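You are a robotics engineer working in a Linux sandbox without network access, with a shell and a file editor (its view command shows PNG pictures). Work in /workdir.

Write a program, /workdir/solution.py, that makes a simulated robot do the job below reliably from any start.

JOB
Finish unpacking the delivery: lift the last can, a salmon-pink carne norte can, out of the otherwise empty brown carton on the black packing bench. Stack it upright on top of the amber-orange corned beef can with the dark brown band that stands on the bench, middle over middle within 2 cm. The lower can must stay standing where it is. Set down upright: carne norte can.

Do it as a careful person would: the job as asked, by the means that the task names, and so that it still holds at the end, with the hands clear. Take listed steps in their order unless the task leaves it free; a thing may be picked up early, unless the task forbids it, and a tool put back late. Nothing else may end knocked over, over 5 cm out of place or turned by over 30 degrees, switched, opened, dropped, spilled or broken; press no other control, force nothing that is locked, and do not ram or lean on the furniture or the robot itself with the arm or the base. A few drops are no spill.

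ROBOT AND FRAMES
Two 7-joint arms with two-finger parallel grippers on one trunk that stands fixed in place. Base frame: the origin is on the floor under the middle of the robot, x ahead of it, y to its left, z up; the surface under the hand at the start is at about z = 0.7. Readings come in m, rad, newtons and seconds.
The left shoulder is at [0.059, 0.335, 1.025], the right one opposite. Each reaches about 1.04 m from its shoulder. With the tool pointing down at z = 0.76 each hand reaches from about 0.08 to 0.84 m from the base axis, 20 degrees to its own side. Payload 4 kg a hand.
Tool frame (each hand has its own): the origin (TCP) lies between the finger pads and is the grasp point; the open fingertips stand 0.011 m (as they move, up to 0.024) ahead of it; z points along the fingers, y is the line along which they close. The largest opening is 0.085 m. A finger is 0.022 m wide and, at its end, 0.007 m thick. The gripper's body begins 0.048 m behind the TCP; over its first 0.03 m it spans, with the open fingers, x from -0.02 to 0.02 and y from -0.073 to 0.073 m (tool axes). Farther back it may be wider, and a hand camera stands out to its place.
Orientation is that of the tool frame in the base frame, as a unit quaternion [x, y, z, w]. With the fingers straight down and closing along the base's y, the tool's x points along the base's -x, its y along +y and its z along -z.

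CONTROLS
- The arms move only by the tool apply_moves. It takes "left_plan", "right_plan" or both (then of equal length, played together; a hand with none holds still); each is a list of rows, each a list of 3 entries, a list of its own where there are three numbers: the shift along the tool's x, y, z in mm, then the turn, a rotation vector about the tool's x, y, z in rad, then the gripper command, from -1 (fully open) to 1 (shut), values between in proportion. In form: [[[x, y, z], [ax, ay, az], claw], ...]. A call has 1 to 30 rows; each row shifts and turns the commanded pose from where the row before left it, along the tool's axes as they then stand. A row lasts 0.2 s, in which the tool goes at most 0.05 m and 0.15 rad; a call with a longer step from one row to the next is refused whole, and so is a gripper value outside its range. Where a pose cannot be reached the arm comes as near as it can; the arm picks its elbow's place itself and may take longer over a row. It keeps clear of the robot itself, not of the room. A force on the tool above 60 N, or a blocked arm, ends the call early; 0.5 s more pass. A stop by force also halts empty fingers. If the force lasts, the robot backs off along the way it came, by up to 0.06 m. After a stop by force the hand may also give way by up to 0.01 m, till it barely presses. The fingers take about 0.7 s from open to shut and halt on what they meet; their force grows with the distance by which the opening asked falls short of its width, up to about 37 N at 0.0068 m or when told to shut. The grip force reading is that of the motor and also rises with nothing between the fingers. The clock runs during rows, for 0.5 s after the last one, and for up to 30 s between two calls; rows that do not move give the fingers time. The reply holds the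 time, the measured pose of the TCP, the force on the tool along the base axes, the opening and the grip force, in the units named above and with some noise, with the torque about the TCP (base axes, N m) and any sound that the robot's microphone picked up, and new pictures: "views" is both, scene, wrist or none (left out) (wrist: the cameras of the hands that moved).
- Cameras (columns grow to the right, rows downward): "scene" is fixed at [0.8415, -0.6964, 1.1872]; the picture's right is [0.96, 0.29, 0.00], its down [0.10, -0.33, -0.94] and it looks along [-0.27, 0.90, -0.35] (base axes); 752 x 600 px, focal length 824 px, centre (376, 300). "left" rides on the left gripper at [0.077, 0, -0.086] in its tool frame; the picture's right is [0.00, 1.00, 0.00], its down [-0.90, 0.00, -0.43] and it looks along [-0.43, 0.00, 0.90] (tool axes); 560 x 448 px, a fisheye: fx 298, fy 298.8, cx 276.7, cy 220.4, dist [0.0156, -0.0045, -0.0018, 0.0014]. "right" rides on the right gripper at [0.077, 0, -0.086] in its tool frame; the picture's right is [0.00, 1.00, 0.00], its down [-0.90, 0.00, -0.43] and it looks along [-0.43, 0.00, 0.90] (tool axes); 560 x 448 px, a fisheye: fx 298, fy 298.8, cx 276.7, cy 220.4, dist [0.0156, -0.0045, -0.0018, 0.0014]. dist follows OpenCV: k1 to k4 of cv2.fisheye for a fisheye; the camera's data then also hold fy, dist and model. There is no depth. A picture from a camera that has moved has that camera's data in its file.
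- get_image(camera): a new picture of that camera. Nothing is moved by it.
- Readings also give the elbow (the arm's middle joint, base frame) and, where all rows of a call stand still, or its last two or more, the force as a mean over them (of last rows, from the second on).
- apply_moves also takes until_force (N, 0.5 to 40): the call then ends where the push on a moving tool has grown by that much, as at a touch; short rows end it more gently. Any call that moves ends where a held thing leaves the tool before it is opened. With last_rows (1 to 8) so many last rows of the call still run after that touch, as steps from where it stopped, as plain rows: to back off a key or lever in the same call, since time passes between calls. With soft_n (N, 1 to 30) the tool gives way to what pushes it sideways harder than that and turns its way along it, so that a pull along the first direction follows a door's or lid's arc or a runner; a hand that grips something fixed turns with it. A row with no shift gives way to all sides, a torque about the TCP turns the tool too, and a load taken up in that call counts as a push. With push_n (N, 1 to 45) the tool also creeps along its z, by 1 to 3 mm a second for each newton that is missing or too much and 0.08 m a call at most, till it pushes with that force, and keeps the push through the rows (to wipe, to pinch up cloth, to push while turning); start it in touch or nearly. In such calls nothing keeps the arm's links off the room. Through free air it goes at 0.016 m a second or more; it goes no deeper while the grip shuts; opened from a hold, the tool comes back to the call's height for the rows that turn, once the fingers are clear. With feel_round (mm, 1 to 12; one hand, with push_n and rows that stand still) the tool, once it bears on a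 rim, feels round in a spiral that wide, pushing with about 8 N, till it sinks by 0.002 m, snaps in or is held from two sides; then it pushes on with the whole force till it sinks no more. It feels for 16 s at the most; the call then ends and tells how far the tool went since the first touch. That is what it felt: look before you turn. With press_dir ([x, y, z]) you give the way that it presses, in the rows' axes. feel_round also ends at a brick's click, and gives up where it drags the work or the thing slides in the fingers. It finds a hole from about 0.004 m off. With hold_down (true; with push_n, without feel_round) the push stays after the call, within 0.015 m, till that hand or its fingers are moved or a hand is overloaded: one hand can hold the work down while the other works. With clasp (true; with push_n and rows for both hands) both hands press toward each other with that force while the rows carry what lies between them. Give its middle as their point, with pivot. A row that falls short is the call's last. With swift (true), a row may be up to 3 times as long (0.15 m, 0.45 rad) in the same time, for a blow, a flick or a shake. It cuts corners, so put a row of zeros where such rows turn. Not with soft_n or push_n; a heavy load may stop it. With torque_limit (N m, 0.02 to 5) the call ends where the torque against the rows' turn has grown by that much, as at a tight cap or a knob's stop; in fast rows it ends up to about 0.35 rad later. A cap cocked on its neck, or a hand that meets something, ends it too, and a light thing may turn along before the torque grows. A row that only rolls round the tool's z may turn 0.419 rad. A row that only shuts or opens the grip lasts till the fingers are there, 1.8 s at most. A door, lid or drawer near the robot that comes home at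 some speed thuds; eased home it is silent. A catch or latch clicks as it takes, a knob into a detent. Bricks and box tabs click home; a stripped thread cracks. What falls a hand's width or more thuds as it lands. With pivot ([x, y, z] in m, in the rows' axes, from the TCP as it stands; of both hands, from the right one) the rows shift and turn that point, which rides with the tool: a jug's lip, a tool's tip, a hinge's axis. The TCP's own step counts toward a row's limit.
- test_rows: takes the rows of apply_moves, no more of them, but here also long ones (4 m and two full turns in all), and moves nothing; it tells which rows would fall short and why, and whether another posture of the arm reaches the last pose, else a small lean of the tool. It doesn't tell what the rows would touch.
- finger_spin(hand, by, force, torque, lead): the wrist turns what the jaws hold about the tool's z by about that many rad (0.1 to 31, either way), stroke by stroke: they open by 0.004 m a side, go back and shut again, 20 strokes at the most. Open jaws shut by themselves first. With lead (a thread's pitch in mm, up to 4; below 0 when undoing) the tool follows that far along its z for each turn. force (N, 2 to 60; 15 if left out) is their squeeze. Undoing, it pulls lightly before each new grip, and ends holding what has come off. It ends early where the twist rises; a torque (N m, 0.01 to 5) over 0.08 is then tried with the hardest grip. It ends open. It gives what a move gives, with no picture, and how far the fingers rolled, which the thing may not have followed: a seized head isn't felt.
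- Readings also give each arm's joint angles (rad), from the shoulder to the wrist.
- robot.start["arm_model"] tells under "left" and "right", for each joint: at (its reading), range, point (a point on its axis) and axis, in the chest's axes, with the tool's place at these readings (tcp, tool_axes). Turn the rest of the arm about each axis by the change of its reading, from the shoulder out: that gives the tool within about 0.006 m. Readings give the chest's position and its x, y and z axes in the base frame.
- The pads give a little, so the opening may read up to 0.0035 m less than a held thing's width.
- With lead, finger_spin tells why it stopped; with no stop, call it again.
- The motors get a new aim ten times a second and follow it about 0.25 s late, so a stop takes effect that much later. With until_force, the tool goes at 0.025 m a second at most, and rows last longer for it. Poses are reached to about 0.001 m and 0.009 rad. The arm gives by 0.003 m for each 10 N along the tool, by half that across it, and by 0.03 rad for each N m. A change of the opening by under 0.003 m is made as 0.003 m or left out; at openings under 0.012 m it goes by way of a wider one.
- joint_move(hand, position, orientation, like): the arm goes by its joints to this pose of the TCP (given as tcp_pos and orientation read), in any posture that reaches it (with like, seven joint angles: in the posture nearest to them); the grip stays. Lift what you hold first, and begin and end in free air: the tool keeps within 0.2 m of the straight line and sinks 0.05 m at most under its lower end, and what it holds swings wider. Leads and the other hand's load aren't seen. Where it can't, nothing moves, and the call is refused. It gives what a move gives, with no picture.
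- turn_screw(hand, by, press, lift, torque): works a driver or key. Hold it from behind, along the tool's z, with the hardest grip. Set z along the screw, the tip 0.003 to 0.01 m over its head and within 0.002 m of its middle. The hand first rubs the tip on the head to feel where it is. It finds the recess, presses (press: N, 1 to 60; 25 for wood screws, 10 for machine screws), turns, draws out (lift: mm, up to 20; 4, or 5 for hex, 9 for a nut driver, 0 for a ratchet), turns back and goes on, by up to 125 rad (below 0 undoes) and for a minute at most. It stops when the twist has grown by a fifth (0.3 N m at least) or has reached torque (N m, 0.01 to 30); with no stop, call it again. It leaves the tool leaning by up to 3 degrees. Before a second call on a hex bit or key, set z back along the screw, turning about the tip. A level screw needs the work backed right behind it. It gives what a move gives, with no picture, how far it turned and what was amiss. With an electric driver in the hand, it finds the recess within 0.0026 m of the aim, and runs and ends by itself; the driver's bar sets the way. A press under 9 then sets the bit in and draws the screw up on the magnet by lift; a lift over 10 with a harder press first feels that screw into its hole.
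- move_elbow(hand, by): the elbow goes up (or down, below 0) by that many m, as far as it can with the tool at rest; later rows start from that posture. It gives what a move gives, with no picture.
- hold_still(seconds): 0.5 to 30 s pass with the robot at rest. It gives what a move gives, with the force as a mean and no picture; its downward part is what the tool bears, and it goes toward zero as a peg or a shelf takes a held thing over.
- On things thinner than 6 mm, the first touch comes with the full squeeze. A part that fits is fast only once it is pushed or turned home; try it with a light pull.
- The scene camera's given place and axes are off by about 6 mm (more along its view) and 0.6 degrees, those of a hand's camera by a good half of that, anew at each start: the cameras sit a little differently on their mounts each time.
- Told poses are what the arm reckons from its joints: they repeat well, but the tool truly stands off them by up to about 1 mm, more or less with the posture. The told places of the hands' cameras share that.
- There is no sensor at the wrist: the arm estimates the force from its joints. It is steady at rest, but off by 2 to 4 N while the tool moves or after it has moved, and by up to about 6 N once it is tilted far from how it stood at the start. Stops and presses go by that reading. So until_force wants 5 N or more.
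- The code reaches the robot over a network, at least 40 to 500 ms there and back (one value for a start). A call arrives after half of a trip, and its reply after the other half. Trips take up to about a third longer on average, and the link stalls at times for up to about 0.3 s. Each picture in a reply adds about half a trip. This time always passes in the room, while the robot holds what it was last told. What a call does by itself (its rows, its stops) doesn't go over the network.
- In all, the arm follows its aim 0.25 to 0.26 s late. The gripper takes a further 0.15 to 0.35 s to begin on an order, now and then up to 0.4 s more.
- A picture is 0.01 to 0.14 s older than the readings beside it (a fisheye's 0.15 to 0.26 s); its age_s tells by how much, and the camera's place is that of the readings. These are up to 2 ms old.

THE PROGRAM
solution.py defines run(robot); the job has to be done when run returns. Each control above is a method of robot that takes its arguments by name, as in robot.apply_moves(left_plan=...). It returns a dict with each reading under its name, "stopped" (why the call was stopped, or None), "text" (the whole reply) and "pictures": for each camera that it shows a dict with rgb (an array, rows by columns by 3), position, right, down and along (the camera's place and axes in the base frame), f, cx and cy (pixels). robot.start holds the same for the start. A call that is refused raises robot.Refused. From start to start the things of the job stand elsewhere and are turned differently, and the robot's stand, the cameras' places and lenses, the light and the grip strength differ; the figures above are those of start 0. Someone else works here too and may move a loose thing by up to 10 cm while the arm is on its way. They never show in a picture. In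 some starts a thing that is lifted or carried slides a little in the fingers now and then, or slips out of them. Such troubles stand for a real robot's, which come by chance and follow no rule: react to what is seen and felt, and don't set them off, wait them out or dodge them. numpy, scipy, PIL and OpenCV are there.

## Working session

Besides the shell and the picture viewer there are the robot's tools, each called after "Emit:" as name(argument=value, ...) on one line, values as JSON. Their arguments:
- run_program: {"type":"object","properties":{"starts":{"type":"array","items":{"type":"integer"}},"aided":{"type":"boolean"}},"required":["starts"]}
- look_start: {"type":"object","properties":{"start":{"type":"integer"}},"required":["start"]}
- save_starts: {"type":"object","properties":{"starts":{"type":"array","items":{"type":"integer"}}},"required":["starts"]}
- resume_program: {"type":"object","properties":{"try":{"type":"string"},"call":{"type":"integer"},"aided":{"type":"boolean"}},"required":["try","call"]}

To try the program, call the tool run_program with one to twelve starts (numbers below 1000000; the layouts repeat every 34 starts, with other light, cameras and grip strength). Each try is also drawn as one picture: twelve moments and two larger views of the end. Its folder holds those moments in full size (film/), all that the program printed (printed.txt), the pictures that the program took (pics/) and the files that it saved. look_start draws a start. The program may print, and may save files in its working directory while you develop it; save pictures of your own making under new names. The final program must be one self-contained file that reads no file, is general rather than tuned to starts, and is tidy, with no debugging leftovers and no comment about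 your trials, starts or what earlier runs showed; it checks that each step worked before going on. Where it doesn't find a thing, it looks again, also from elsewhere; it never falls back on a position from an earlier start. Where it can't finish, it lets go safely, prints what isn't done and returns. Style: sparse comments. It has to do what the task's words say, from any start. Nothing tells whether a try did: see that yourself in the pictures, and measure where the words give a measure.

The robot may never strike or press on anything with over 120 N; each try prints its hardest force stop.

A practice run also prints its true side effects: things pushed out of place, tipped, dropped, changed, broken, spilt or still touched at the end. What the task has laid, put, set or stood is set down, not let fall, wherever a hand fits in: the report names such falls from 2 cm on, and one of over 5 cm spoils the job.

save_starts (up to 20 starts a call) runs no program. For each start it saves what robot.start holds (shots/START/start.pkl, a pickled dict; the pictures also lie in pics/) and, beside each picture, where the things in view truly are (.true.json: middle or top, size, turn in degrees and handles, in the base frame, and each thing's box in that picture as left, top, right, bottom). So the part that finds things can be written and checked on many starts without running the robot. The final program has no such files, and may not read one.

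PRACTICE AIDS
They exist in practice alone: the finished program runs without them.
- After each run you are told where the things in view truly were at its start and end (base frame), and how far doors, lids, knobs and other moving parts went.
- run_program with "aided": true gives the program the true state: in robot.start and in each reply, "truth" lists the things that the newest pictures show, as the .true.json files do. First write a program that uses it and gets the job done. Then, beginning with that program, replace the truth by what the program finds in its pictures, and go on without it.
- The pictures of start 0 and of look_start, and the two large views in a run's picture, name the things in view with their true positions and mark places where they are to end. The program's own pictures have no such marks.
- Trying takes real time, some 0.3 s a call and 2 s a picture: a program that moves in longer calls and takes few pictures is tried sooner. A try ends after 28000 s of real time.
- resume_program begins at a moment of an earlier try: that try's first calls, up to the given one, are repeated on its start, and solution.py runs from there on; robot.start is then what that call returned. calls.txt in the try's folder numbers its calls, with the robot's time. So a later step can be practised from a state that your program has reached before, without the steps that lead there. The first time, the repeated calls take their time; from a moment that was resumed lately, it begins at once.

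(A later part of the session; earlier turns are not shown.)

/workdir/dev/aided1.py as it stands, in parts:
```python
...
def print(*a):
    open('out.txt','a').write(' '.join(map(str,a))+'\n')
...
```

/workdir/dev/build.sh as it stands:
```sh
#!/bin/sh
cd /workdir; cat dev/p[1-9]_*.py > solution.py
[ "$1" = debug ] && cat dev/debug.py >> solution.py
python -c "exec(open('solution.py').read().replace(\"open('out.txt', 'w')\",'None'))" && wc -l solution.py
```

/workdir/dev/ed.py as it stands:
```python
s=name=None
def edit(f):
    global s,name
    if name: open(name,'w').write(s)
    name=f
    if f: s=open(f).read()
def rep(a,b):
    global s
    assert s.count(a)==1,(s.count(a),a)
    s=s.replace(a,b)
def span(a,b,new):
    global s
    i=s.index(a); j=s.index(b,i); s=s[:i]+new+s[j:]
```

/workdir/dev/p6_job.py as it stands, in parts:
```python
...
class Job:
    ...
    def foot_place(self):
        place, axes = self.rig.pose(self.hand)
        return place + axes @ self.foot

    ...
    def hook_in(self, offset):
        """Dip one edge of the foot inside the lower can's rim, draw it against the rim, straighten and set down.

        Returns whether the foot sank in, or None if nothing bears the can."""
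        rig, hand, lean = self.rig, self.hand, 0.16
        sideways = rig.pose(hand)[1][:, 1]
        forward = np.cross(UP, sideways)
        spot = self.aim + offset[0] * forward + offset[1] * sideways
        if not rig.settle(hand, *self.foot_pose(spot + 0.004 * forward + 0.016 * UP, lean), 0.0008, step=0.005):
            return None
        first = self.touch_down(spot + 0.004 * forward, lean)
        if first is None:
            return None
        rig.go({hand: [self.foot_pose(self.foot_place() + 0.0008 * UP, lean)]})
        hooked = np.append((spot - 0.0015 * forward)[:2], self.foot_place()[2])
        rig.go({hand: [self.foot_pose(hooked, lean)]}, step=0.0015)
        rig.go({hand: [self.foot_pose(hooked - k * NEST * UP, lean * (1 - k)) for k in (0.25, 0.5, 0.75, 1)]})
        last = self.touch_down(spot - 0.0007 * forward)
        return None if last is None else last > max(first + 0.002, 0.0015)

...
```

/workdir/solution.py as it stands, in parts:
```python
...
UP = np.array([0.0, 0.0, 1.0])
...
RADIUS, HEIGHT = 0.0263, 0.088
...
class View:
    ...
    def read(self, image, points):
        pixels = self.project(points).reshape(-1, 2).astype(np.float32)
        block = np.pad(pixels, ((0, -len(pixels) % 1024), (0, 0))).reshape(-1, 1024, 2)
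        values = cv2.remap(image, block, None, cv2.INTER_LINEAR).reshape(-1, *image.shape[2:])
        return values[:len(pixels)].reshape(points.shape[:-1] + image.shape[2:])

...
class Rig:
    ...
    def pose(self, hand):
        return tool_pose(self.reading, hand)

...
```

```bash
cd /workdir && sed -i 's/last > max(first + 0.002, 0.0015)/last > max(first + 0.002, 0.0003)/' dev/p6_job.py && sh dev/build.sh && python - <<'EOF'
import ast,re,collections
src=open('solution.py').read()
print('long',[ (i+1,len(l)) for i,l in enumerate(src.splitlines()) if len(l)>120])
t=ast.parse(src)
uses=collections.Counter([n.id for n in ast.walk(t) if isinstance(n,ast.Name) and isinstance(n.ctx,ast.Load)]+[n.attr for n in ast.walk(t) if isinstance(n,ast.Attribute) and isinstance(n.ctx,ast.Load)])
defs=[n.name for n in ast.walk(t) if isinstance(n,(ast.FunctionDef,ast.ClassDef))]+[a.asname or a.name for n in ast.walk(t) if isinstance(n,(ast.Import,ast.ImportFrom)) for a in n.names]+[n.id for n in ast.walk(t) if isinstance(n,ast.Name) and isinstance(n.ctx,ast.Store)]+[n.attr for n in ast.walk(t) if isinstance(n,ast.Attribute) and isinstance(n.ctx,ast.Store)]
print('unused',sorted({d for d in defs if not uses[d]}))
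for f in ast.walk(t):
    if isinstance(f,ast.FunctionDef):
        st={n.id for n in ast.walk(f) if isinstance(n,ast.Name) and isinstance(n.ctx,ast.Store)}|{a.arg for a in f.args.args}
        ld={n.id for n in ast.walk(f) if isinstance(n,ast.Name) and isinstance(n.ctx,ast.Load)}
        if st-ld-{'_','self'}: print(f.name,st-ld-{'_'})
print(re.findall(r'open\(|pickle|truth|debug',src))
EOF
sed -n '/# Carrying it/,/def touch_down/p' solution.py
```

```text
1152 solution.py
long []
unused ['_', '__init__', 'run']
follow_slide {'place'}
[]
    # Carrying it

    def raise_foot(self, height):
        rig, hand = self.rig, self.hand
        return rig.rise(hand, height - (rig.pose(hand)[1] @ self.foot)[2]) and rig.holds(hand)

    def lift(self):
        """Raise the held can and bring it clear of the carton. False if it is lost or hangs only by its rim."""
        rig, hand = self.rig, self.hand
        packed = self.carton.contains(self.foot_place())
        if not self.raise_foot(CROSS if packed else self.aim[2] + HOVER):
            return False
        self.follow_slide(rig.view(hand))
        place, axes = rig.pose(hand)
        if self.foot_place()[2] + HEIGHT < place[2] - 0.005:
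            return False
        return not packed or rig.go({hand: [(place - 0.13 * self.carton.axes[:, 0], axes)]}, step=0.025, rest=0)

    def plan_place(self):
        """The hand's yaw over the lower can, and how far back it has to stand for its camera to see that can."""
        hand, top, axes = self.hand, self.beef.top, tool_axes(0.0, self.tilt)
        camera, foot = axes @ CAMERA, axes @ self.foot
        lid_edge = foot + [RADIUS, 0, HEIGHT] - camera
        drop = LOOK - foot[2] + camera[2] - top[2]
        back = camera[0] - foot[0] + max(lid_edge[0], 0) * drop / -lid_edge[2] + RADIUS + 0.015
        yaws = np.radians(np.arange(-80, 81, 5))
        axes = tool_axes(yaws, np.full_like(yaws, self.tilt))
        places = top - axes @ self.foot
        looks = places - back * level(yaws) + (LOOK - top[2]) * UP
        stretch = np.array([self.rig.stretch(hand, p, axes) for p in (places, looks)])
        spare = np.minimum(stretch - REACH[0], REACH[1] - 0.02 - stretch).min(0)
        gap = np.minimum(spare + 0.015, self.obstacles(top).hand_gap(places, axes))
        best = np.argmax(100 * np.minimum(gap, 0.015) - np.abs(yaws - 0.5 * heading(top - self.rig.shoulder[hand])))
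        return yaws[best], (looks[best], axes[best])

    def side_pose(self):
        """The free hand's pose for a view of the stack from the side, along the line on which the fingers close."""
        target, yaw, options = self.beef.top + 0.02 * UP, self.yaw, []
        for swing in sorted(np.radians(np.arange(-40, 41, 5)), key=abs):
            camera = target + 0.27 * level(yaw + swing + SIDE[self.other] * np.pi / 2) + 0.3 * UP
            along = unit(target - camera)
            right = np.cross(along, level(yaw + swing))
            z = np.cos(CAMERA_PITCH) * along + np.sin(CAMERA_PITCH) * level(yaw + swing)
            axes = np.column_stack([np.cross(right, z), right, z])
            options.append((camera - axes @ CAMERA, axes))
        return max(options, key=lambda pose: min(self.rig.stretch(self.other, *pose), REACH[0]))

    def sight_beef(self):
        """Sight the lower can's lid closely, with the working hand from above and with the other from the side."""
        rig, hand, other = self.rig, self.hand, self.other
        for _ in range(5):
            self.raise_foot(LOOK - 0.01)
            self.yaw, look = self.plan_place()
            if not rig.go({hand: [look], other: [self.side_pose()]}, step=0.025):
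                continue
            views = [rig.view(hand), rig.view(other)]
            shown = self.note(views)
            lids = [level_lid(view, self.beef.top, 0.01) for view in views]
            if self.beef in shown and lids[0] is not None:
                self.wary = not rig.holds(hand) or apart(lids[0], self.aim) > 0.003
                self.aim, self.aim_from_side = lids
                return
            self.find_beef(shown)
        raise Unfinished("the corned beef can could not be sighted closely")

    def find_beef(self, shown):
        rig = self.rig
        for number in (None, 3, 1, 0):
            if number is not None:
                rig.go({self.other: [self.lookout(self.other, number)]})
                shown = self.note([rig.view(self.other), rig.view("scene")], 0.018)
            beef = self.choose(shown, "beef")
            if beef:
                self.standing = [can for can in self.standing if can is not self.beef] + [beef]
                self.beef = beef
                return
        raise Unfinished("the corned beef can is no longer in sight")

    def beef_in_place(self, view):
        """The lower can's lid in this view from the side, or None if it is not where it was sighted."""
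        lid = None if self.aim_from_side is None else level_lid(view, self.aim_from_side, 0.012)
        return lid if lid is not None and apart(lid, self.aim_from_side) < 0.004 else None

    def plan_carry(self):
        """The lowest free way for the held can to just over the lower can, as poses of the hand."""
        (start, axes), (end, end_axes) = self.rig.pose(self.hand), self.foot_pose(self.aim + HOVER * UP)
        obstacles = self.obstacles(self.aim)
        for rise, bend in itertools.product((0, 0.04, 0.08), (2, 10, 19)):
            top = self.rig.within(self.hand, np.append(start[:2], max(start[2], end[2] + rise)), axes)
            level_way = list(zip(*between([top, (np.append(end[:2], top[0][2]), end_axes)], 21)))
            path = [top, level_way[bend], (end, end_axes)]
            places, turned = between(path, 12)
            sagging = obstacles.can_gap(places + turned @ self.foot + 0.02 * UP, UP)
            gap = np.minimum(sagging, obstacles.hand_gap(places, turned))
            if gap.min() > min(0.015, gap[0] - 0.002, gap[-1] - 0.002):
                break
        return path

    def carry(self):
        """Bring the held can over the lower can. False if it is lost or the lower can may have been moved."""
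        rig, hand, other = self.rig, self.hand, self.other
        if not (rig.holds(hand) and rig.go({hand: self.plan_carry()}, step=0.025)
                and rig.go({other: [self.side_pose()]})):
            return False
        self.follow_slide(rig.view(hand))
        lid = self.beef_in_place(rig.view(other))
        if lid is not None:
            self.aim_from_side = lid
        return lid is not None or not self.wary

    # Stacking it

    def foot_pose(self, point, lean=0.0):
        axes = tool_axes(self.yaw, self.tilt + lean)
        return point - axes @ self.foot, axes

    def foot_place(self):
        place, axes = self.rig.pose(self.hand)
        return place + axes @ self.foot

    def line_up(self):
        """Hold the can plumb over the lower one: its lid is seen from above, its foot from the side."""
        rig, hand = self.rig, self.hand
        if not (self.raise_foot(self.aim[2] + 0.03)
                and rig.go({hand: [self.foot_pose(self.aim + 0.03 * UP)]}, step=0.01, until_force=10)):
            return False
        self.follow_slide(rig.view(hand))
        if self.aim_from_side is None:
            return rig.holds(hand)
        view = rig.view(self.other)
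        if self.wary and self.beef_in_place(view) is None:
            return False
        foot = foot_near(view, self.foot_place())
        if foot is not None:
            axes = rig.pose(hand)[1]
            forward, across = np.cross(UP, axes[:, 1]), level(heading(view.place - foot) + np.pi / 2)
            swing = ((foot - self.aim_from_side) - (self.foot_place() - self.aim)) @ across / (forward @ across)
            swing *= swing ** 2 / (swing ** 2 + 0.001 ** 2)
            self.foot = self.foot + swing * forward @ axes
            self.tilt -= swing / HEIGHT
        return rig.holds(hand)

    def touch_down(self, spot, lean=0.0):
```

```bash
cd /workdir && cat > /tmp/e.py <<'EOF'
exec(open('dev/ed.py').read())
edit('dev/p6_job.py')
rep("""        place, axes = self.rig.pose(self.hand)
        expected = self.foot_place() + HEIGHT * UP
""","""        axes, expected = self.rig.pose(self.hand)[1], self.foot_place() + HEIGHT * UP
""")
rep('''"""The hand's yaw over the lower can, and how far back it has to stand for its camera to see that can."""''','''"""The hand's yaw over the lower can, and a pose behind it from which the camera sees past a held can."""''')
edit(None)
EOF
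python /tmp/e.py && sh dev/build.sh && python -c "import solution" && tail -15 solution.py && md5sum solution.py
```

```text
1151 solution.py
        if self.hand is not None:
            if self.rig.holds(self.hand):
                self.put_back()
            self.rig.rise(self.hand, 1.02)


def run(robot):
    job = Job(robot)
    try:
        job.work()
        print("Done: the carne norte can stands on the corned beef can.")
    except (Unfinished, robot.Refused) as reason:
        print(f"Not done: the carne norte can is not stacked, as {reason}.")
    with suppress(robot.Refused):
        job.withdraw()
012557f950a915af49f8900bc4e7ab95  solution.py
```

Emit:
run_program(starts=[1023,1025,1028,1031,1032,1035,1037,1038,1041,1042,1048,1051])

```text
start 1023: the program ran to its end; ended at 88 s after 43 calls; force stops 0; side effects: none; picture: runs/025_start1023/film.png
truly, at the start (base frame, m): carne norte can middle [0.883, -0.042, 0.748], turned -90.0 degrees; corned beef can middle [0.617, 0.046, 0.744], turned 111.0 degrees; corn chip bag middle [0.698, 0.345, 0.887], turned 101.0 degrees; tomato sardine can middle [0.56, -0.18, 0.744], turned -90.0 degrees; corn chip bag middle [0.696, 0.355, 0.846], turned 90.0 degrees; cheese puff bag middle [0.681, 0.438, 0.877], turned -97.0 degrees; snack carton right flap middle [0.762, 0.206, 0.843], turned to 184.0 degrees (shut 0.0, open 130.0); snack carton front flap middle [0.616, 0.443, 0.792], turned to 250.0 degrees (shut 0.0, open 130.0); cracker bag middle [0.713, 0.37, 0.813], turned -76.0 degrees; can carton front flap middle [0.744, -0.05, 0.833], turned to 252.0 degrees (shut 0.0, open 130.0); choco bite bag middle [0.714, 0.303, 0.751], turned -82.0 degrees; wafer bag middle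 [0.684, 0.544, 0.896], turned -101.0 degrees; mackerel can middle [0.515, 0.49, 0.744], turned -71.0 degrees; can carton left flap middle [0.838, 0.148, 0.904], turned to 118.0 degrees (shut 0.0, open 130.0); cheese puff bag middle [0.815, 0.346, 0.846], turned 85.0 degrees; choco bite bag middle [0.843, 0.305, 0.876], turned -107.0 degrees
truly, at the end (base frame, m): carne norte can middle [0.616, 0.045, 0.828], turned -105.0 degrees; corned beef can middle [0.616, 0.045, 0.744], turned 110.0 degrees; corn chip bag middle [0.698, 0.345, 0.887], turned 101.0 degrees; can carton front flap middle [0.744, -0.05, 0.833], turned to 252.0 degrees (shut 0.0, open 130.0); can carton left flap middle [0.838, 0.148, 0.904], turned to 118.0 degrees (shut 0.0, open 130.0); corn chip bag middle [0.696, 0.355, 0.846], turned 90.0 degrees; snack carton right flap middle [0.762, 0.206, 0.843], turned to 184.0 degrees (shut 0.0, open 130.0); cheese puff bag middle [0.681, 0.438, 0.877], turned -97.0 degrees; cracker bag middle [0.713, 0.37, 0.813], turned -76.0 degrees; snack carton front flap middle [0.616, 0.443, 0.792], turned to 250.0 degrees (shut 0.0, open 130.0); choco bite bag middle [0.714, 0.303, 0.751], turned -82.0 degrees; choco bite bag middle [0.843, 0.305, 0.876], turned -107.0 degrees; can carton back flap middle [0.944, -0.021, 0.916], turned to 106.0 degrees (shut 0.0, open 130.0); cheese puff bag middle [0.815, 0.346, 0.846], turned 85.0 degrees; can carton middle [0.84, -0.055, 0.786], turned -90.0 degrees; tomato sardine can middle [0.56, -0.18, 0.744], turned -90.0 degrees
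truly, parts that move: snack carton right flap turns from 0 (shut) to 130 (open) degrees: 184 at the start, 184 to 184 on the way, 184 at the end; snack carton front flap turns from 0 (shut) to 130 (open) degrees: 250 at the start, 250 to 250 on the way, 250 at the end; can carton front flap turns from 0 (shut) to 130 (open) degrees: 252 at the start, 252 to 252 on the way, 252 at the end; can carton left flap turns from 0 (shut) to 130 (open) degrees: 118 at the start, 118 to 118 on the way, 118 at the end; can carton right flap turns from 0 (shut) to 130 (open) degrees: 232 at the start, 232 to 232 on the way, 232 at the end; can carton back flap turns from 0 (shut) to 130 (open) degrees: 106 at the start, 106 to 106 on the way, 106 at the end
Done: the carne norte can stands on the corned beef can.

start 1025: the program ran to its end; ended at 81 s after 40 calls; force stops 0; side effects: none; picture: runs/025_start1025/film.png
truly, at the start (base frame, m): carne norte can middle [0.883, 0.008, 0.748], turned -90.0 degrees; corned beef can middle [0.499, -0.057, 0.744], turned -69.0 degrees; tomato sardine can middle [0.56, -0.13, 0.744], turned -90.0 degrees; corn chip bag middle [0.698, 0.395, 0.887], turned 101.0 degrees; corn chip bag middle [0.696, 0.405, 0.846], turned 90.0 degrees; snack carton right flap middle [0.762, 0.256, 0.843], turned to 184.0 degrees (shut 0.0, open 130.0); can carton front flap middle [0.744, 0.001, 0.833], turned to 252.0 degrees (shut 0.0, open 130.0); cheese puff bag middle [0.681, 0.488, 0.877], turned -97.0 degrees
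truly, at the end (base frame, m): carne norte can middle [0.497, -0.058, 0.828], turned -85.0 degrees; corned beef can middle [0.498, -0.057, 0.744], turned -69.0 degrees; tomato sardine can middle [0.56, -0.13, 0.744], turned -90.0 degrees; can carton front flap middle [0.744, 0.0, 0.833], turned to 252.0 degrees (shut 0.0, open 130.0); can carton right flap middle [0.867, -0.182, 0.838], turned to 232.0 degrees (shut 0.0, open 130.0); can carton left flap middle [0.838, 0.199, 0.904], turned to 118.0 degrees (shut 0.0, open 130.0); can carton middle [0.84, -0.005, 0.786], turned -90.0 degrees; snack carton right flap middle [0.762, 0.256, 0.843], turned to 184.0 degrees (shut 0.0, open 130.0)
truly, parts that move: snack carton right flap turns from 0 (shut) to 130 (open) degrees: 184 at the start, 184 to 184 on the way, 184 at the end; can carton front flap turns from 0 (shut) to 130 (open) degrees: 252 at the start, 252 to 252 on the way, 252 at the end; can carton left flap turns from 0 (shut) to 130 (open) degrees: 118 at the start, 118 to 118 on the way, 118 at the end; snack carton front flap turns from 0 (shut) to 130 (open) degrees: 250 at the start, 250 to 250 on the way, 250 at the end; can carton right flap turns from 0 (shut) to 130 (open) degrees: 232 at the start, 232 to 232 on the way, 232 at the end; can carton back flap turns from 0 (shut) to 130 (open) degrees: 106 at the start, 106 to 106 on the way, 106 at the end
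Done: the carne norte can stands on the corned beef can.

start 1028: the program ran to its end; ended at 92 s after 40 calls; force stops 0; side effects: none; picture: runs/025_start1028/film.png
truly, at the start (base frame, m): carne norte can middle [0.883, -0.042, 0.748], turned -90.0 degrees; corned beef can middle [0.611, -0.098, 0.744], turned -65.0 degrees; tomato sardine can middle [0.56, -0.18, 0.744], turned -90.0 degrees; corn chip bag middle [0.698, 0.345, 0.887], turned 101.0 degrees; corn chip bag middle [0.696, 0.355, 0.846], turned 90.0 degrees; snack carton right flap middle [0.762, 0.206, 0.843], turned to 184.0 degrees (shut 0.0, open 130.0); cheese puff bag middle [0.681, 0.438, 0.877], turned -97.0 degrees; can carton front flap middle [0.744, -0.05, 0.833], turned to 252.0 degrees (shut 0.0, open 130.0); snack carton front flap middle [0.616, 0.443, 0.792], turned to 250.0 degrees (shut 0.0, open 130.0); cracker bag middle [0.713, 0.37, 0.813], turned -76.0 degrees
truly, at the end (base frame, m): carne norte can middle [0.61, -0.098, 0.828], turned -110.0 degrees; corned beef can middle [0.611, -0.098, 0.744], turned -65.0 degrees; can carton front flap middle [0.744, -0.05, 0.833], turned to 252.0 degrees (shut 0.0, open 130.0); tomato sardine can middle [0.56, -0.18, 0.744], turned -90.0 degrees; snack carton right flap middle [0.762, 0.206, 0.843], turned to 184.0 degrees (shut 0.0, open 130.0); can carton left flap middle [0.838, 0.148, 0.904], turned to 118.0 degrees (shut 0.0, open 130.0); corn chip bag middle [0.698, 0.345, 0.887], turned 101.0 degrees; can carton right flap middle [0.867, -0.233, 0.838], turned to 232.0 degrees (shut 0.0, open 130.0); corn chip bag middle [0.696, 0.355, 0.846], turned 90.0 degrees; can carton back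 flap middle [0.944, -0.021, 0.916], turned to 106.0 degrees (shut 0.0, open 130.0); can carton middle [0.84, -0.055, 0.786], turned -90.0 degrees; choco bite bag middle [0.714, 0.303, 0.751], turned -82.0 degrees; cracker bag middle [0.713, 0.37, 0.813], turned -76.0 degrees; choco bite bag middle [0.843, 0.305, 0.876], turned -107.0 degrees; cheese puff bag middle [0.681, 0.438, 0.877], turned -97.0 degrees; chili sardine can middle [1.019, -0.085, 1.034], turned 48.0 degrees
truly, parts that move: snack carton right flap turns from 0 (shut) to 130 (open) degrees: 184 at the start, 184 to 184 on the way, 184 at the end; can carton front flap turns from 0 (shut) to 130 (open) degrees: 252 at the start, 252 to 252 on the way, 252 at the end; snack carton front flap turns from 0 (shut) to 130 (open) degrees: 250 at the start, 250 to 250 on the way, 250 at the end; can carton left flap turns from 0 (shut) to 130 (open) degrees: 118 at the start, 118 to 118 on the way, 118 at the end; can carton right flap turns from 0 (shut) to 130 (open) degrees: 232 at the start, 232 to 232 on the way, 232 at the end; can carton back flap turns from 0 (shut) to 130 (open) degrees: 106 at the start, 106 to 106 on the way, 106 at the end
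Done: the carne norte can stands on the corned beef can.

start 1031: the program ran to its end; ended at 86 s after 42 calls; force stops 0; side effects: none; picture: runs/025_start1031/film.png
truly, at the start (base frame, m): carne norte can middle [0.883, -0.042, 0.748], turned -90.0 degrees; corned beef can middle [0.472, -0.009, 0.744], turned 3.0 degrees; corn chip bag middle [0.698, 0.345, 0.887], turned 101.0 degrees; tomato sardine can middle [0.56, -0.18, 0.744], turned -90.0 degrees; corn chip bag middle [0.696, 0.355, 0.846], turned 90.0 degrees; snack carton right flap middle [0.762, 0.206, 0.843], turned to 184.0 degrees (shut 0.0, open 130.0); cheese puff bag middle [0.681, 0.438, 0.877], turned -97.0 degrees; cracker bag middle [0.713, 0.37, 0.813], turned -76.0 degrees; snack carton front flap middle [0.616, 0.443, 0.792], turned to 250.0 degrees (shut 0.0, open 130.0); can carton front flap middle [0.744, -0.05, 0.833], turned to 252.0 degrees (shut 0.0, open 130.0); can carton left flap middle [0.838, 0.148, 0.904], turned to 118.0 degrees (shut 0.0, open 130.0); can carton right flap middle [0.867, -0.233, 0.838], turned to 232.0 degrees (shut 0.0, open 130.0); choco bite bag middle [0.714, 0.303, 0.751], turned -82.0 degrees; choco bite bag middle [0.843, 0.305, 0.876], turned -107.0 degrees; cheese puff bag middle [0.815, 0.346, 0.846], turned 85.0 degrees; choco bite bag middle [0.824, 0.417, 0.912], turned 128.0 degrees
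truly, at the end (base frame, m): carne norte can middle [0.47, -0.01, 0.828], turned -99.0 degrees; corned beef can middle [0.471, -0.009, 0.744], turned 3.0 degrees; corn chip bag middle [0.698, 0.345, 0.887], turned 101.0 degrees; can carton front flap middle [0.744, -0.05, 0.833], turned to 252.0 degrees (shut 0.0, open 130.0); tomato sardine can middle [0.56, -0.18, 0.744], turned -90.0 degrees; corn chip bag middle [0.696, 0.355, 0.846], turned 90.0 degrees; snack carton right flap middle [0.762, 0.206, 0.843], turned to 184.0 degrees (shut 0.0, open 130.0); cheese puff bag middle [0.681, 0.438, 0.877], turned -97.0 degrees; cracker bag middle [0.713, 0.37, 0.813], turned -76.0 degrees; snack carton front flap middle [0.616, 0.443, 0.792], turned to 250.0 degrees (shut 0.0, open 130.0); choco bite bag middle [0.714, 0.303, 0.751], turned -82.0 degrees; can carton left flap middle [0.838, 0.148, 0.904], turned to 118.0 degrees (shut 0.0, open 130.0); mackerel can middle [0.515, 0.49, 0.744], turned -71.0 degrees; cracker bag middle [0.723, 0.346, 0.736], turned -106.0 degrees; cheese puff bag middle [0.815, 0.346, 0.846], turned 85.0 degrees; choco bite bag middle [0.843, 0.305, 0.876], turned -107.0 degrees
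truly, parts that move: snack carton right flap turns from 0 (shut) to 130 (open) degrees: 184 at the start, 184 to 184 on the way, 184 at the end; snack carton front flap turns from 0 (shut) to 130 (open) degrees: 250 at the start, 250 to 250 on the way, 250 at the end; can carton front flap turns from 0 (shut) to 130 (open) degrees: 252 at the start, 252 to 252 on the way, 252 at the end; can carton left flap turns from 0 (shut) to 130 (open) degrees: 118 at the start, 118 to 118 on the way, 118 at the end; can carton right flap turns from 0 (shut) to 130 (open) degrees: 232 at the start, 232 to 232 on the way, 232 at the end; can carton back flap turns from 0 (shut) to 130 (open) degrees: 106 at the start, 106 to 106 on the way, 106 at the end
Done: the carne norte can stands on the corned beef can.

start 1032: the program ran to its end; ended at 791 s after 275 calls; force stops 0; side effects: can top tipped; picture: runs/025_start1032/film.png
truly, at the start (base frame, m): carne norte can middle [0.883, -0.042, 0.748], turned -90.0 degrees; corned beef can middle [0.554, -0.036, 0.744], turned 37.0 degrees; tomato sardine can middle [0.56, -0.18, 0.744], turned -90.0 degrees; can carton front flap middle [0.744, -0.05, 0.833], turned to 252.0 degrees (shut 0.0, open 130.0); corn chip bag middle [0.698, 0.345, 0.887], turned 101.0 degrees; can carton right flap middle [0.867, -0.233, 0.838], turned to 232.0 degrees (shut 0.0, open 130.0); corn chip bag middle [0.696, 0.355, 0.846], turned 90.0 degrees; snack carton right flap middle [0.762, 0.206, 0.843], turned to 184.0 degrees (shut 0.0, open 130.0); cheese puff bag middle [0.681, 0.438, 0.877], turned -97.0 degrees; snack carton front flap middle [0.616, 0.443, 0.792], turned to 250.0 degrees (shut 0.0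, open 130.0); cracker bag middle [0.713, 0.37, 0.813], turned -76.0 degrees; can carton middle [0.84, -0.055, 0.786], turned -90.0 degrees; can carton left flap middle [0.838, 0.148, 0.904], turned to 118.0 degrees (shut 0.0, open 130.0)
truly, at the end (base frame, m): carne norte can middle [0.483, 0.149, 0.727], turned 1.0 degrees; corned beef can middle [0.551, -0.039, 0.744], turned 43.0 degrees; can carton front flap middle [0.744, -0.049, 0.833], turned to 252.0 degrees (shut 0.0, open 130.0); snack carton right flap middle [0.762, 0.206, 0.843], turned to 184.0 degrees (shut 0.0, open 130.0); corn chip bag middle [0.698, 0.345, 0.887], turned 101.0 degrees; can carton left flap middle [0.839, 0.149, 0.904], turned to 118.0 degrees (shut 0.0, open 130.0); tomato sardine can middle [0.56, -0.18, 0.744], turned -90.0 degrees; corn chip bag middle [0.696, 0.355, 0.846], turned 90.0 degrees; choco bite bag middle [0.714, 0.303, 0.751], turned -82.0 degrees; cracker bag middle [0.713, 0.37, 0.813], turned -76.0 degrees; cheese puff bag middle [0.681, 0.438, 0.877], turned -97.0 degrees; choco bite bag middle [0.843, 0.305, 0.876], turned -107.0 degrees
truly, parts that move: can carton front flap turns from 0 (shut) to 130 (open) degrees: 252 at the start, 252 to 252 on the way, 252 at the end; can carton right flap turns from 0 (shut) to 130 (open) degrees: 232 at the start, 232 to 232 on the way, 232 at the end; snack carton right flap turns from 0 (shut) to 130 (open) degrees: 184 at the start, 184 to 184 on the way, 184 at the end; snack carton front flap turns from 0 (shut) to 130 (open) degrees: 250 at the start, 250 to 250 on the way, 250 at the end; can carton left flap turns from 0 (shut) to 130 (open) degrees: 118 at the start, 118 to 118 on the way, 118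 at the end; can carton back flap turns from 0 (shut) to 130 (open) degrees: 106 at the start, 106 to 106 on the way, 106 at the end
Not done: the carne norte can is not stacked, as every attempt to bring it over failed.

start 1035: the program ran to its end; ended at 89 s after 42 calls; force stops 0; side effects: none; picture: runs/025_start1035/film.png
truly, at the start (base frame, m): carne norte can middle [0.883, 0.008, 0.748], turned -90.0 degrees; corned beef can middle [0.641, 0.03, 0.744], turned 85.0 degrees; corn chip bag middle [0.698, 0.395, 0.887], turned 101.0 degrees; tomato sardine can middle [0.56, -0.13, 0.744], turned -90.0 degrees; snack carton right flap middle [0.762, 0.256, 0.843], turned to 184.0 degrees (shut 0.0, open 130.0); corn chip bag middle [0.696, 0.405, 0.846], turned 90.0 degrees; can carton left flap middle [0.838, 0.198, 0.904], turned to 118.0 degrees (shut 0.0, open 130.0); can carton front flap middle [0.744, 0.0, 0.833], turned to 252.0 degrees (shut 0.0, open 130.0); cracker bag middle [0.713, 0.42, 0.813], turned -76.0 degrees; cheese puff bag middle [0.681, 0.488, 0.877], turned -97.0 degrees; choco bite bag middle [0.714, 0.353, 0.751], turned -82.0 degrees; snack carton front flap middle [0.616, 0.493, 0.792], turned to 250.0 degrees (shut 0.0, open 130.0); choco bite bag middle [0.843, 0.355, 0.876], turned -107.0 degrees; cheese puff bag middle [0.815, 0.396, 0.846], turned 85.0 degrees; can carton right flap middle [0.867, -0.183, 0.838], turned to 232.0 degrees (shut 0.0, open 130.0); corn chip bag middle [0.823, 0.367, 0.779], turned -94.0 degrees
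truly, at the end (base frame, m): carne norte can middle [0.639, 0.03, 0.828], turned -80.0 degrees; corned beef can middle [0.64, 0.029, 0.744], turned 85.0 degrees; can carton front flap middle [0.744, 0.0, 0.833], turned to 252.0 degrees (shut 0.0, open 130.0); tomato sardine can middle [0.56, -0.13, 0.744], turned -90.0 degrees; can carton left flap middle [0.838, 0.199, 0.904], turned to 118.0 degrees (shut 0.0, open 130.0); snack carton right flap middle [0.762, 0.256, 0.843], turned to 184.0 degrees (shut 0.0, open 130.0); can carton back flap middle [0.944, 0.029, 0.916], turned to 106.0 degrees (shut 0.0, open 130.0); can carton middle [0.841, -0.005, 0.786], turned -90.0 degrees; can carton right flap middle [0.867, -0.183, 0.838], turned to 232.0 degrees (shut 0.0, open 130.0); menudo can middle [1.02, 0.02, 1.03], turned -112.0 degrees; chili sardine can middle [1.019, -0.035, 1.034], turned 48.0 degrees; hot sardine can middle [1.02, 0.02, 0.946], turned -98.0 degrees; corn oil sardine can middle [1.018, 0.077, 0.946], turned -20.0 degrees; corn chip bag middle [0.698, 0.395, 0.887], turned 101.0 degrees; corn oil sardine can middle [1.019, -0.035, 0.946], turned -82.0 degrees; fried sardine can middle [1.018, 0.131, 0.946], turned -50.0 degrees
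truly, parts that move: snack carton right flap turns from 0 (shut) to 130 (open) degrees: 184 at the start, 184 to 184 on the way, 184 at the end; can carton left flap turns from 0 (shut) to 130 (open) degrees: 118 at the start, 118 to 118 on the way, 118 at the end; can carton front flap turns from 0 (shut) to 130 (open) degrees: 252 at the start, 252 to 252 on the way, 252 at the end; snack carton front flap turns from 0 (shut) to 130 (open) degrees: 250 at the start, 250 to 250 on the way, 250 at the end; can carton right flap turns from 0 (shut) to 130 (open) degrees: 232 at the start, 232 to 232 on the way, 232 at the end; can carton back flap turns from 0 (shut) to 130 (open) degrees: 106 at the start, 106 to 106 on the way, 106 at the end
Done: the carne norte can stands on the corned beef can.

start 1037: the program ran to its end; ended at 82 s after 41 calls; force stops 0; side effects: none; picture: runs/025_start1037/film.png
truly, at the start (base frame, m): carne norte can middle [0.883, 0.008, 0.748], turned -90.0 degrees; corned beef can middle [0.64, 0.0, 0.744], turned -16.0 degrees; tomato sardine can middle [0.56, -0.13, 0.744], turned -90.0 degrees; corn chip bag middle [0.698, 0.395, 0.887], turned 101.0 degrees; snack carton right flap middle [0.762, 0.256, 0.843], turned to 184.0 degrees (shut 0.0, open 130.0); corn chip bag middle [0.696, 0.405, 0.846], turned 90.0 degrees; can carton left flap middle [0.838, 0.198, 0.904], turned to 118.0 degrees (shut 0.0, open 130.0); can carton front flap middle [0.744, 0.0, 0.833], turned to 252.0 degrees (shut 0.0, open 130.0); cracker bag middle [0.713, 0.42, 0.813], turned -76.0 degrees; cheese puff bag middle [0.681, 0.488, 0.877], turned -97.0 degrees; choco bite bag middle [0.714, 0.353, 0.751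], turned -82.0 degrees; can carton right flap middle [0.867, -0.183, 0.838], turned to 232.0 degrees (shut 0.0, open 130.0); choco bite bag middle [0.843, 0.355, 0.876], turned -107.0 degrees; snack carton front flap middle [0.616, 0.493, 0.792], turned to 250.0 degrees (shut 0.0, open 130.0); cheese puff bag middle [0.815, 0.396, 0.846], turned 85.0 degrees; choco bite bag middle [0.824, 0.467, 0.912], turned 128.0 degrees
truly, at the end (base frame, m): carne norte can middle [0.639, 0.0, 0.828], turned -76.0 degrees; corned beef can middle [0.64, 0.0, 0.744], turned -16.0 degrees; can carton front flap middle [0.744, 0.0, 0.833], turned to 252.0 degrees (shut 0.0, open 130.0); tomato sardine can middle [0.56, -0.13, 0.744], turned -90.0 degrees; can carton left flap middle [0.838, 0.198, 0.904], turned to 118.0 degrees (shut 0.0, open 130.0); can carton back flap middle [0.944, 0.029, 0.916], turned to 106.0 degrees (shut 0.0, open 130.0); snack carton right flap middle [0.762, 0.256, 0.843], turned to 184.0 degrees (shut 0.0, open 130.0); can carton middle [0.84, -0.005, 0.786], turned -90.0 degrees; can carton right flap middle [0.867, -0.183, 0.838], turned to 232.0 degrees (shut 0.0, open 130.0); menudo can middle [1.02, 0.02, 1.03], turned -112.0 degrees; chili sardine can middle [1.019, -0.035, 1.034], turned 48.0 degrees; hot sardine can middle [1.02, 0.02, 0.946], turned -98.0 degrees; corn oil sardine can middle [1.019, -0.035, 0.946], turned -82.0 degrees; afritada can middle [1.021, -0.091, 1.03], turned -142.0 degrees; corn oil sardine can middle [1.018, 0.077, 0.946], turned -20.0 degrees; spanish sardine can middle [1.021, -0.091, 0.946], turned -40.0 degrees
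truly, parts that move: snack carton right flap turns from 0 (shut) to 130 (open) degrees: 184 at the start, 184 to 184 on the way, 184 at the end; can carton left flap turns from 0 (shut) to 130 (open) degrees: 118 at the start, 118 to 118 on the way, 118 at the end; can carton front flap turns from 0 (shut) to 130 (open) degrees: 252 at the start, 252 to 252 on the way, 252 at the end; can carton right flap turns from 0 (shut) to 130 (open) degrees: 232 at the start, 232 to 232 on the way, 232 at the end; snack carton front flap turns from 0 (shut) to 130 (open) degrees: 250 at the start, 250 to 250 on the way, 250 at the end; can carton back flap turns from 0 (shut) to 130 (open) degrees: 106 at the start, 106 to 106 on the way, 106 at the end
Done: the carne norte can stands on the corned beef can.

start 1038: the program ran to its end; ended at 89 s after 42 calls; force stops 0; side effects: none; picture: runs/025_start1038/film.png
truly, at the start (base frame, m): carne norte can middle [0.883, 0.008, 0.748], turned -90.0 degrees; corned beef can middle [0.478, 0.076, 0.744], turned -173.0 degrees; tomato sardine can middle [0.56, -0.13, 0.744], turned -90.0 degrees; corn chip bag middle [0.698, 0.395, 0.887], turned 101.0 degrees; corn chip bag middle [0.696, 0.405, 0.846], turned 90.0 degrees; snack carton right flap middle [0.762, 0.256, 0.843], turned to 184.0 degrees (shut 0.0, open 130.0); cheese puff bag middle [0.681, 0.488, 0.877], turned -97.0 degrees; can carton front flap middle [0.744, 0.001, 0.833], turned to 252.0 degrees (shut 0.0, open 130.0); snack carton front flap middle [0.616, 0.493, 0.792], turned to 250.0 degrees (shut 0.0, open 130.0); cracker bag middle [0.713, 0.421, 0.813], turned -76.0 degrees; choco bite bag middle [0.714, 0.353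, 0.751], turned -82.0 degrees; mackerel can middle [0.515, 0.54, 0.744], turned -71.0 degrees; can carton left flap middle [0.838, 0.199, 0.904], turned to 118.0 degrees (shut 0.0, open 130.0); can carton right flap middle [0.867, -0.182, 0.838], turned to 232.0 degrees (shut 0.0, open 130.0); cheese puff bag middle [0.815, 0.396, 0.846], turned 85.0 degrees; choco bite bag middle [0.843, 0.356, 0.876], turned -107.0 degrees
truly, at the end (base frame, m): carne norte can middle [0.477, 0.075, 0.828], turned -80.0 degrees; corned beef can middle [0.477, 0.076, 0.744], turned -173.0 degrees; tomato sardine can middle [0.56, -0.13, 0.744], turned -90.0 degrees; can carton front flap middle [0.744, 0.001, 0.833], turned to 252.0 degrees (shut 0.0, open 130.0); snack carton right flap middle [0.762, 0.256, 0.843], turned to 184.0 degrees (shut 0.0, open 130.0); can carton left flap middle [0.838, 0.199, 0.904], turned to 118.0 degrees (shut 0.0, open 130.0); corn chip bag middle [0.698, 0.395, 0.887], turned 101.0 degrees; corn chip bag middle [0.696, 0.405, 0.846], turned 90.0 degrees
truly, parts that move: snack carton right flap turns from 0 (shut) to 130 (open) degrees: 184 at the start, 184 to 184 on the way, 184 at the end; can carton front flap turns from 0 (shut) to 130 (open) degrees: 252 at the start, 252 to 252 on the way, 252 at the end; snack carton front flap turns from 0 (shut) to 130 (open) degrees: 250 at the start, 250 to 250 on the way, 250 at the end; can carton left flap turns from 0 (shut) to 130 (open) degrees: 118 at the start, 118 to 118 on the way, 118 at the end; can carton right flap turns from 0 (shut) to 130 (open) degrees: 232 at the start, 232 to 232 on the way, 232 at the end; can carton back flap turns from 0 (shut) to 130 (open) degrees: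 106 at the start, 106 to 106 on the way, 106 at the end
Done: the carne norte can stands on the corned beef can.

start 1041: the program ran to its end; ended at 89 s after 43 calls; force stops 0; side effects: none; picture: runs/025_start1041/film.png
truly, at the start (base frame, m): carne norte can middle [0.883, -0.042, 0.748], turned -90.0 degrees; corned beef can middle [0.477, 0.0, 0.744], turned 167.0 degrees; corn chip bag middle [0.698, 0.345, 0.887], turned 101.0 degrees; tomato sardine can middle [0.56, -0.18, 0.744], turned -90.0 degrees; snack carton right flap middle [0.762, 0.206, 0.843], turned to 184.0 degrees (shut 0.0, open 130.0); corn chip bag middle [0.696, 0.355, 0.846], turned 90.0 degrees; can carton left flap middle [0.838, 0.148, 0.904], turned to 118.0 degrees (shut 0.0, open 130.0); cheese puff bag middle [0.681, 0.438, 0.877], turned -97.0 degrees; cracker bag middle [0.713, 0.37, 0.813], turned -76.0 degrees; choco bite bag middle [0.714, 0.303, 0.751], turned -82.0 degrees; can carton front flap middle [0.744, -0.05, 0.833], turned to 252.0 degrees (shut 0.0, open 130.0); snack carton front flap middle [0.616, 0.443, 0.792], turned to 250.0 degrees (shut 0.0, open 130.0); choco bite bag middle [0.843, 0.305, 0.876], turned -107.0 degrees; cheese puff bag middle [0.815, 0.346, 0.846], turned 85.0 degrees; choco bite bag middle [0.824, 0.417, 0.912], turned 128.0 degrees; corn chip bag middle [0.823, 0.317, 0.779], turned -94.0 degrees
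truly, at the end (base frame, m): carne norte can middle [0.476, -0.001, 0.828], turned -100.0 degrees; corned beef can middle [0.476, -0.001, 0.744], turned 167.0 degrees; corn chip bag middle [0.698, 0.345, 0.887], turned 101.0 degrees; can carton front flap middle [0.744, -0.05, 0.833], turned to 252.0 degrees (shut 0.0, open 130.0); corn chip bag middle [0.696, 0.355, 0.846], turned 90.0 degrees; tomato sardine can middle [0.56, -0.18, 0.744], turned -90.0 degrees; snack carton right flap middle [0.762, 0.206, 0.843], turned to 184.0 degrees (shut 0.0, open 130.0); cheese puff bag middle [0.681, 0.438, 0.877], turned -97.0 degrees; cracker bag middle [0.713, 0.37, 0.813], turned -76.0 degrees; snack carton front flap middle [0.616, 0.443, 0.792], turned to 250.0 degrees (shut 0.0, open 130.0); choco bite bag middle [0.714, 0.303, 0.751], turned -82.0 degrees; can carton left flap middle [0.838, 0.148, 0.904], turned to 118.0 degrees (shut 0.0, open 130.0); mackerel can middle [0.515, 0.49, 0.744], turned -71.0 degrees; cracker bag middle [0.723, 0.346, 0.736], turned -106.0 degrees; cheese puff bag middle [0.815, 0.346, 0.846], turned 85.0 degrees; choco bite bag middle [0.843, 0.305, 0.876], turned -107.0 degrees
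truly, parts that move: snack carton right flap turns from 0 (shut) to 130 (open) degrees: 184 at the start, 184 to 184 on the way, 184 at the end; can carton left flap turns from 0 (shut) to 130 (open) degrees: 118 at the start, 118 to 118 on the way, 118 at the end; can carton front flap turns from 0 (shut) to 130 (open) degrees: 252 at the start, 252 to 252 on the way, 252 at the end; snack carton front flap turns from 0 (shut) to 130 (open) degrees: 250 at the start, 250 to 250 on the way, 250 at the end; can carton right flap turns from 0 (shut) to 130 (open) degrees: 232 at the start, 232 to 232 on the way, 232 at the end; can carton back flap turns from 0 (shut) to 130 (open) degrees: 106 at the start, 106 to 106 on the way, 106 at the end
Done: the carne norte can stands on the corned beef can.

start 1042: the program ran to its end; ended at 96 s after 41 calls; force stops 0; side effects: none; picture: runs/025_start1042/film.png
truly, at the start (base frame, m): carne norte can middle [0.883, 0.008, 0.748], turned -90.0 degrees; corned beef can middle [0.676, -0.069, 0.744], turned 14.0 degrees; tomato sardine can middle [0.56, -0.13, 0.744], turned -90.0 degrees; corn chip bag middle [0.698, 0.395, 0.887], turned 101.0 degrees; snack carton right flap middle [0.762, 0.256, 0.843], turned to 184.0 degrees (shut 0.0, open 130.0); corn chip bag middle [0.696, 0.405, 0.846], turned 90.0 degrees; can carton front flap middle [0.744, 0.0, 0.833], turned to 252.0 degrees (shut 0.0, open 130.0); can carton left flap middle [0.838, 0.198, 0.904], turned to 118.0 degrees (shut 0.0, open 130.0); cheese puff bag middle [0.681, 0.488, 0.877], turned -97.0 degrees
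truly, at the end (base frame, m): carne norte can middle [0.674, -0.07, 0.828], turned -80.0 degrees; corned beef can middle [0.675, -0.07, 0.744], turned 14.0 degrees; can carton front flap middle [0.744, 0.0, 0.833], turned to 252.0 degrees (shut 0.0, open 130.0); can carton right flap middle [0.867, -0.183, 0.838], turned to 232.0 degrees (shut 0.0, open 130.0); can carton back flap middle [0.944, 0.029, 0.916], turned to 106.0 degrees (shut 0.0, open 130.0); tomato sardine can middle [0.56, -0.13, 0.744], turned -90.0 degrees; can carton middle [0.84, -0.005, 0.786], turned -90.0 degrees; can carton left flap middle [0.838, 0.198, 0.904], turned to 118.0 degrees (shut 0.0, open 130.0); chili sardine can middle [1.019, -0.035, 1.034], turned 48.0 degrees; afritada can middle [1.021, -0.091, 1.03], turned -142.0 degrees; meat loaf can middle [1.02, -0.146, 1.03], turned -15.0 degrees; corn oil sardine can middle [1.019, -0.035, 0.946], turned -82.0 degrees; spanish sardine can middle [1.021, -0.091, 0.946], turned -40.0 degrees; menudo can middle [1.02, 0.02, 1.03], turned -112.0 degrees; smoked sardine can middle [1.02, -0.146, 0.946], turned -152.0 degrees; hot sardine can middle [1.02, 0.02, 0.946], turned -98.0 degrees
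truly, parts that move: snack carton right flap turns from 0 (shut) to 130 (open) degrees: 184 at the start, 184 to 184 on the way, 184 at the end; can carton front flap turns from 0 (shut) to 130 (open) degrees: 252 at the start, 252 to 252 on the way, 252 at the end; can carton left flap turns from 0 (shut) to 130 (open) degrees: 118 at the start, 118 to 118 on the way, 118 at the end; snack carton front flap turns from 0 (shut) to 130 (open) degrees: 250 at the start, 250 to 250 on the way, 250 at the end; can carton right flap turns from 0 (shut) to 130 (open) degrees: 232 at the start, 232 to 232 on the way, 232 at the end; can carton back flap turns from 0 (shut) to 130 (open) degrees: 106 at the start, 106 to 106 on the way, 106 at the end
Done: the carne norte can stands on the corned beef can.

start 1048: the program ran to its end; ended at 87 s after 41 calls; force stops 0; side effects: none; picture: runs/025_start1048/film.png
truly, at the start (base frame, m): carne norte can middle [0.883, -0.092, 0.748], turned -90.0 degrees; corned beef can middle [0.525, 0.147, 0.744], turned -133.0 degrees; corn chip bag middle [0.698, 0.295, 0.887], turned 101.0 degrees; tomato sardine can middle [0.56, -0.23, 0.744], turned -90.0 degrees; cheese puff bag middle [0.681, 0.388, 0.877], turned -97.0 degrees; corn chip bag middle [0.696, 0.305, 0.846], turned 90.0 degrees; can carton front flap middle [0.744, -0.1, 0.833], turned to 252.0 degrees (shut 0.0, open 130.0); snack carton front flap middle [0.616, 0.393, 0.792], turned to 250.0 degrees (shut 0.0, open 130.0); cracker bag middle [0.713, 0.32, 0.813], turned -76.0 degrees; wafer bag middle [0.684, 0.494, 0.896], turned -101.0 degrees; snack carton right flap middle [0.762, 0.156, 0.843], turned to 184.0 degrees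 (shut 0.0, open 130.0); mackerel can middle [0.515, 0.44, 0.744], turned -71.0 degrees; milk candy bag middle [0.699, 0.502, 0.863], turned -14.0 degrees; choco bite bag middle [0.824, 0.367, 0.912], turned 128.0 degrees; choco bite bag middle [0.714, 0.253, 0.751], turned -82.0 degrees; cheese puff bag middle [0.815, 0.296, 0.846], turned 85.0 degrees
truly, at the end (base frame, m): carne norte can middle [0.524, 0.145, 0.828], turned -95.0 degrees; corned beef can middle [0.524, 0.146, 0.744], turned -133.0 degrees; corn chip bag middle [0.698, 0.295, 0.887], turned 101.0 degrees; cheese puff bag middle [0.681, 0.388, 0.877], turned -97.0 degrees; snack carton front flap middle [0.616, 0.393, 0.792], turned to 250.0 degrees (shut 0.0, open 130.0); corn chip bag middle [0.696, 0.305, 0.846], turned 90.0 degrees; snack carton right flap middle [0.762, 0.156, 0.843], turned to 184.0 degrees (shut 0.0, open 130.0); wafer bag middle [0.684, 0.494, 0.896], turned -101.0 degrees; mackerel can middle [0.515, 0.44, 0.744], turned -71.0 degrees; choco bite bag middle [0.703, 0.434, 0.839], turned 169.0 degrees; cracker bag middle [0.713, 0.32, 0.813], turned -76.0 degrees; milk candy bag middle [0.699, 0.502, 0.863], turned -14.0 degrees; can carton left flap middle [0.838, 0.098, 0.904], turned to 118.0 degrees (shut 0.0, open 130.0); choco bite bag middle [0.714, 0.253, 0.751], turned -82.0 degrees; choco bite bag middle [0.843, 0.255, 0.876], turned -107.0 degrees; cheese puff bag middle [0.815, 0.296, 0.846], turned 85.0 degrees
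truly, parts that move: can carton front flap turns from 0 (shut) to 130 (open) degrees: 252 at the start, 252 to 252 on the way, 252 at the end; snack carton front flap turns from 0 (shut) to 130 (open) degrees: 250 at the start, 250 to 250 on the way, 250 at the end; snack carton right flap turns from 0 (shut) to 130 (open) degrees: 184 at the start, 184 to 184 on the way, 184 at the end; can carton left flap turns from 0 (shut) to 130 (open) degrees: 118 at the start, 118 to 118 on the way, 118 at the end; can carton right flap turns from 0 (shut) to 130 (open) degrees: 232 at the start, 232 to 232 on the way, 232 at the end; can carton back flap turns from 0 (shut) to 130 (open) degrees: 106 at the start, 106 to 106 on the way, 106 at the end
Done: the carne norte can stands on the corned beef can.

start 1051: the program ran to its end; ended at 101 s after 53 calls; force stops 0; side effects: none; picture: runs/025_start1051/film.png
truly, at the start (base frame, m): carne norte can middle [0.883, -0.042, 0.748], turned -90.0 degrees; corned beef can middle [0.636, 0.114, 0.744], turned -84.0 degrees; corn chip bag middle [0.698, 0.345, 0.887], turned 101.0 degrees; tomato sardine can middle [0.56, -0.18, 0.744], turned -90.0 degrees; corn chip bag middle [0.696, 0.355, 0.846], turned 90.0 degrees; can carton front flap middle [0.744, -0.05, 0.833], turned to 252.0 degrees (shut 0.0, open 130.0); snack carton right flap middle [0.762, 0.206, 0.843], turned to 184.0 degrees (shut 0.0, open 130.0); cheese puff bag middle [0.681, 0.438, 0.877], turned -97.0 degrees; cracker bag middle [0.713, 0.37, 0.813], turned -76.0 degrees; snack carton front flap middle [0.616, 0.443, 0.792], turned to 250.0 degrees (shut 0.0, open 130.0); can carton left flap middle [0.838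, 0.148, 0.904], turned to 118.0 degrees (shut 0.0, open 130.0); choco bite bag middle [0.714, 0.303, 0.751], turned -82.0 degrees; choco bite bag middle [0.843, 0.305, 0.876], turned -107.0 degrees; cheese puff bag middle [0.815, 0.346, 0.846], turned 85.0 degrees; corn chip bag middle [0.717, 0.422, 0.774], turned 154.0 degrees; choco bite bag middle [0.824, 0.417, 0.912], turned 128.0 degrees
truly, at the end (base frame, m): carne norte can middle [0.632, 0.111, 0.828], turned -87.0 degrees; corned beef can middle [0.632, 0.111, 0.744], turned -84.0 degrees; corn chip bag middle [0.698, 0.345, 0.887], turned 101.0 degrees; snack carton right flap middle [0.762, 0.206, 0.843], turned to 184.0 degrees (shut 0.0, open 130.0); can carton left flap middle [0.838, 0.148, 0.904], turned to 118.0 degrees (shut 0.0, open 130.0); corn chip bag middle [0.696, 0.355, 0.846], turned 90.0 degrees; cheese puff bag middle [0.681, 0.438, 0.877], turned -97.0 degrees; can carton front flap middle [0.744, -0.05, 0.833], turned to 252.0 degrees (shut 0.0, open 130.0); cracker bag middle [0.713, 0.37, 0.813], turned -76.0 degrees; snack carton front flap middle [0.616, 0.443, 0.792], turned to 250.0 degrees (shut 0.0, open 130.0); choco bite bag middle [0.843, 0.305, 0.876], turned -107.0 degrees; choco bite bag middle [0.714, 0.303, 0.751], turned -82.0 degrees; wafer bag middle [0.684, 0.544, 0.896], turned -101.0 degrees; cheese puff bag middle [0.815, 0.346, 0.846], turned 85.0 degrees; corn chip bag middle [0.717, 0.422, 0.774], turned 154.0 degrees; choco bite bag middle [0.824, 0.417, 0.912], turned 128.0 degrees
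truly, parts that move: can carton front flap turns from 0 (shut) to 130 (open) degrees: 252 at the start, 252 to 252 on the way, 252 at the end; snack carton right flap turns from 0 (shut) to 130 (open) degrees: 184 at the start, 184 to 184 on the way, 184 at the end; snack carton front flap turns from 0 (shut) to 130 (open) degrees: 250 at the start, 250 to 250 on the way, 250 at the end; can carton left flap turns from 0 (shut) to 130 (open) degrees: 118 at the start, 118 to 118 on the way, 118 at the end; can carton right flap turns from 0 (shut) to 130 (open) degrees: 232 at the start, 232 to 232 on the way, 232 at the end; can carton back flap turns from 0 (shut) to 130 (open) degrees: 106 at the start, 106 to 106 on the way, 106 at the end
Done: the carne norte can stands on the corned beef can.
```

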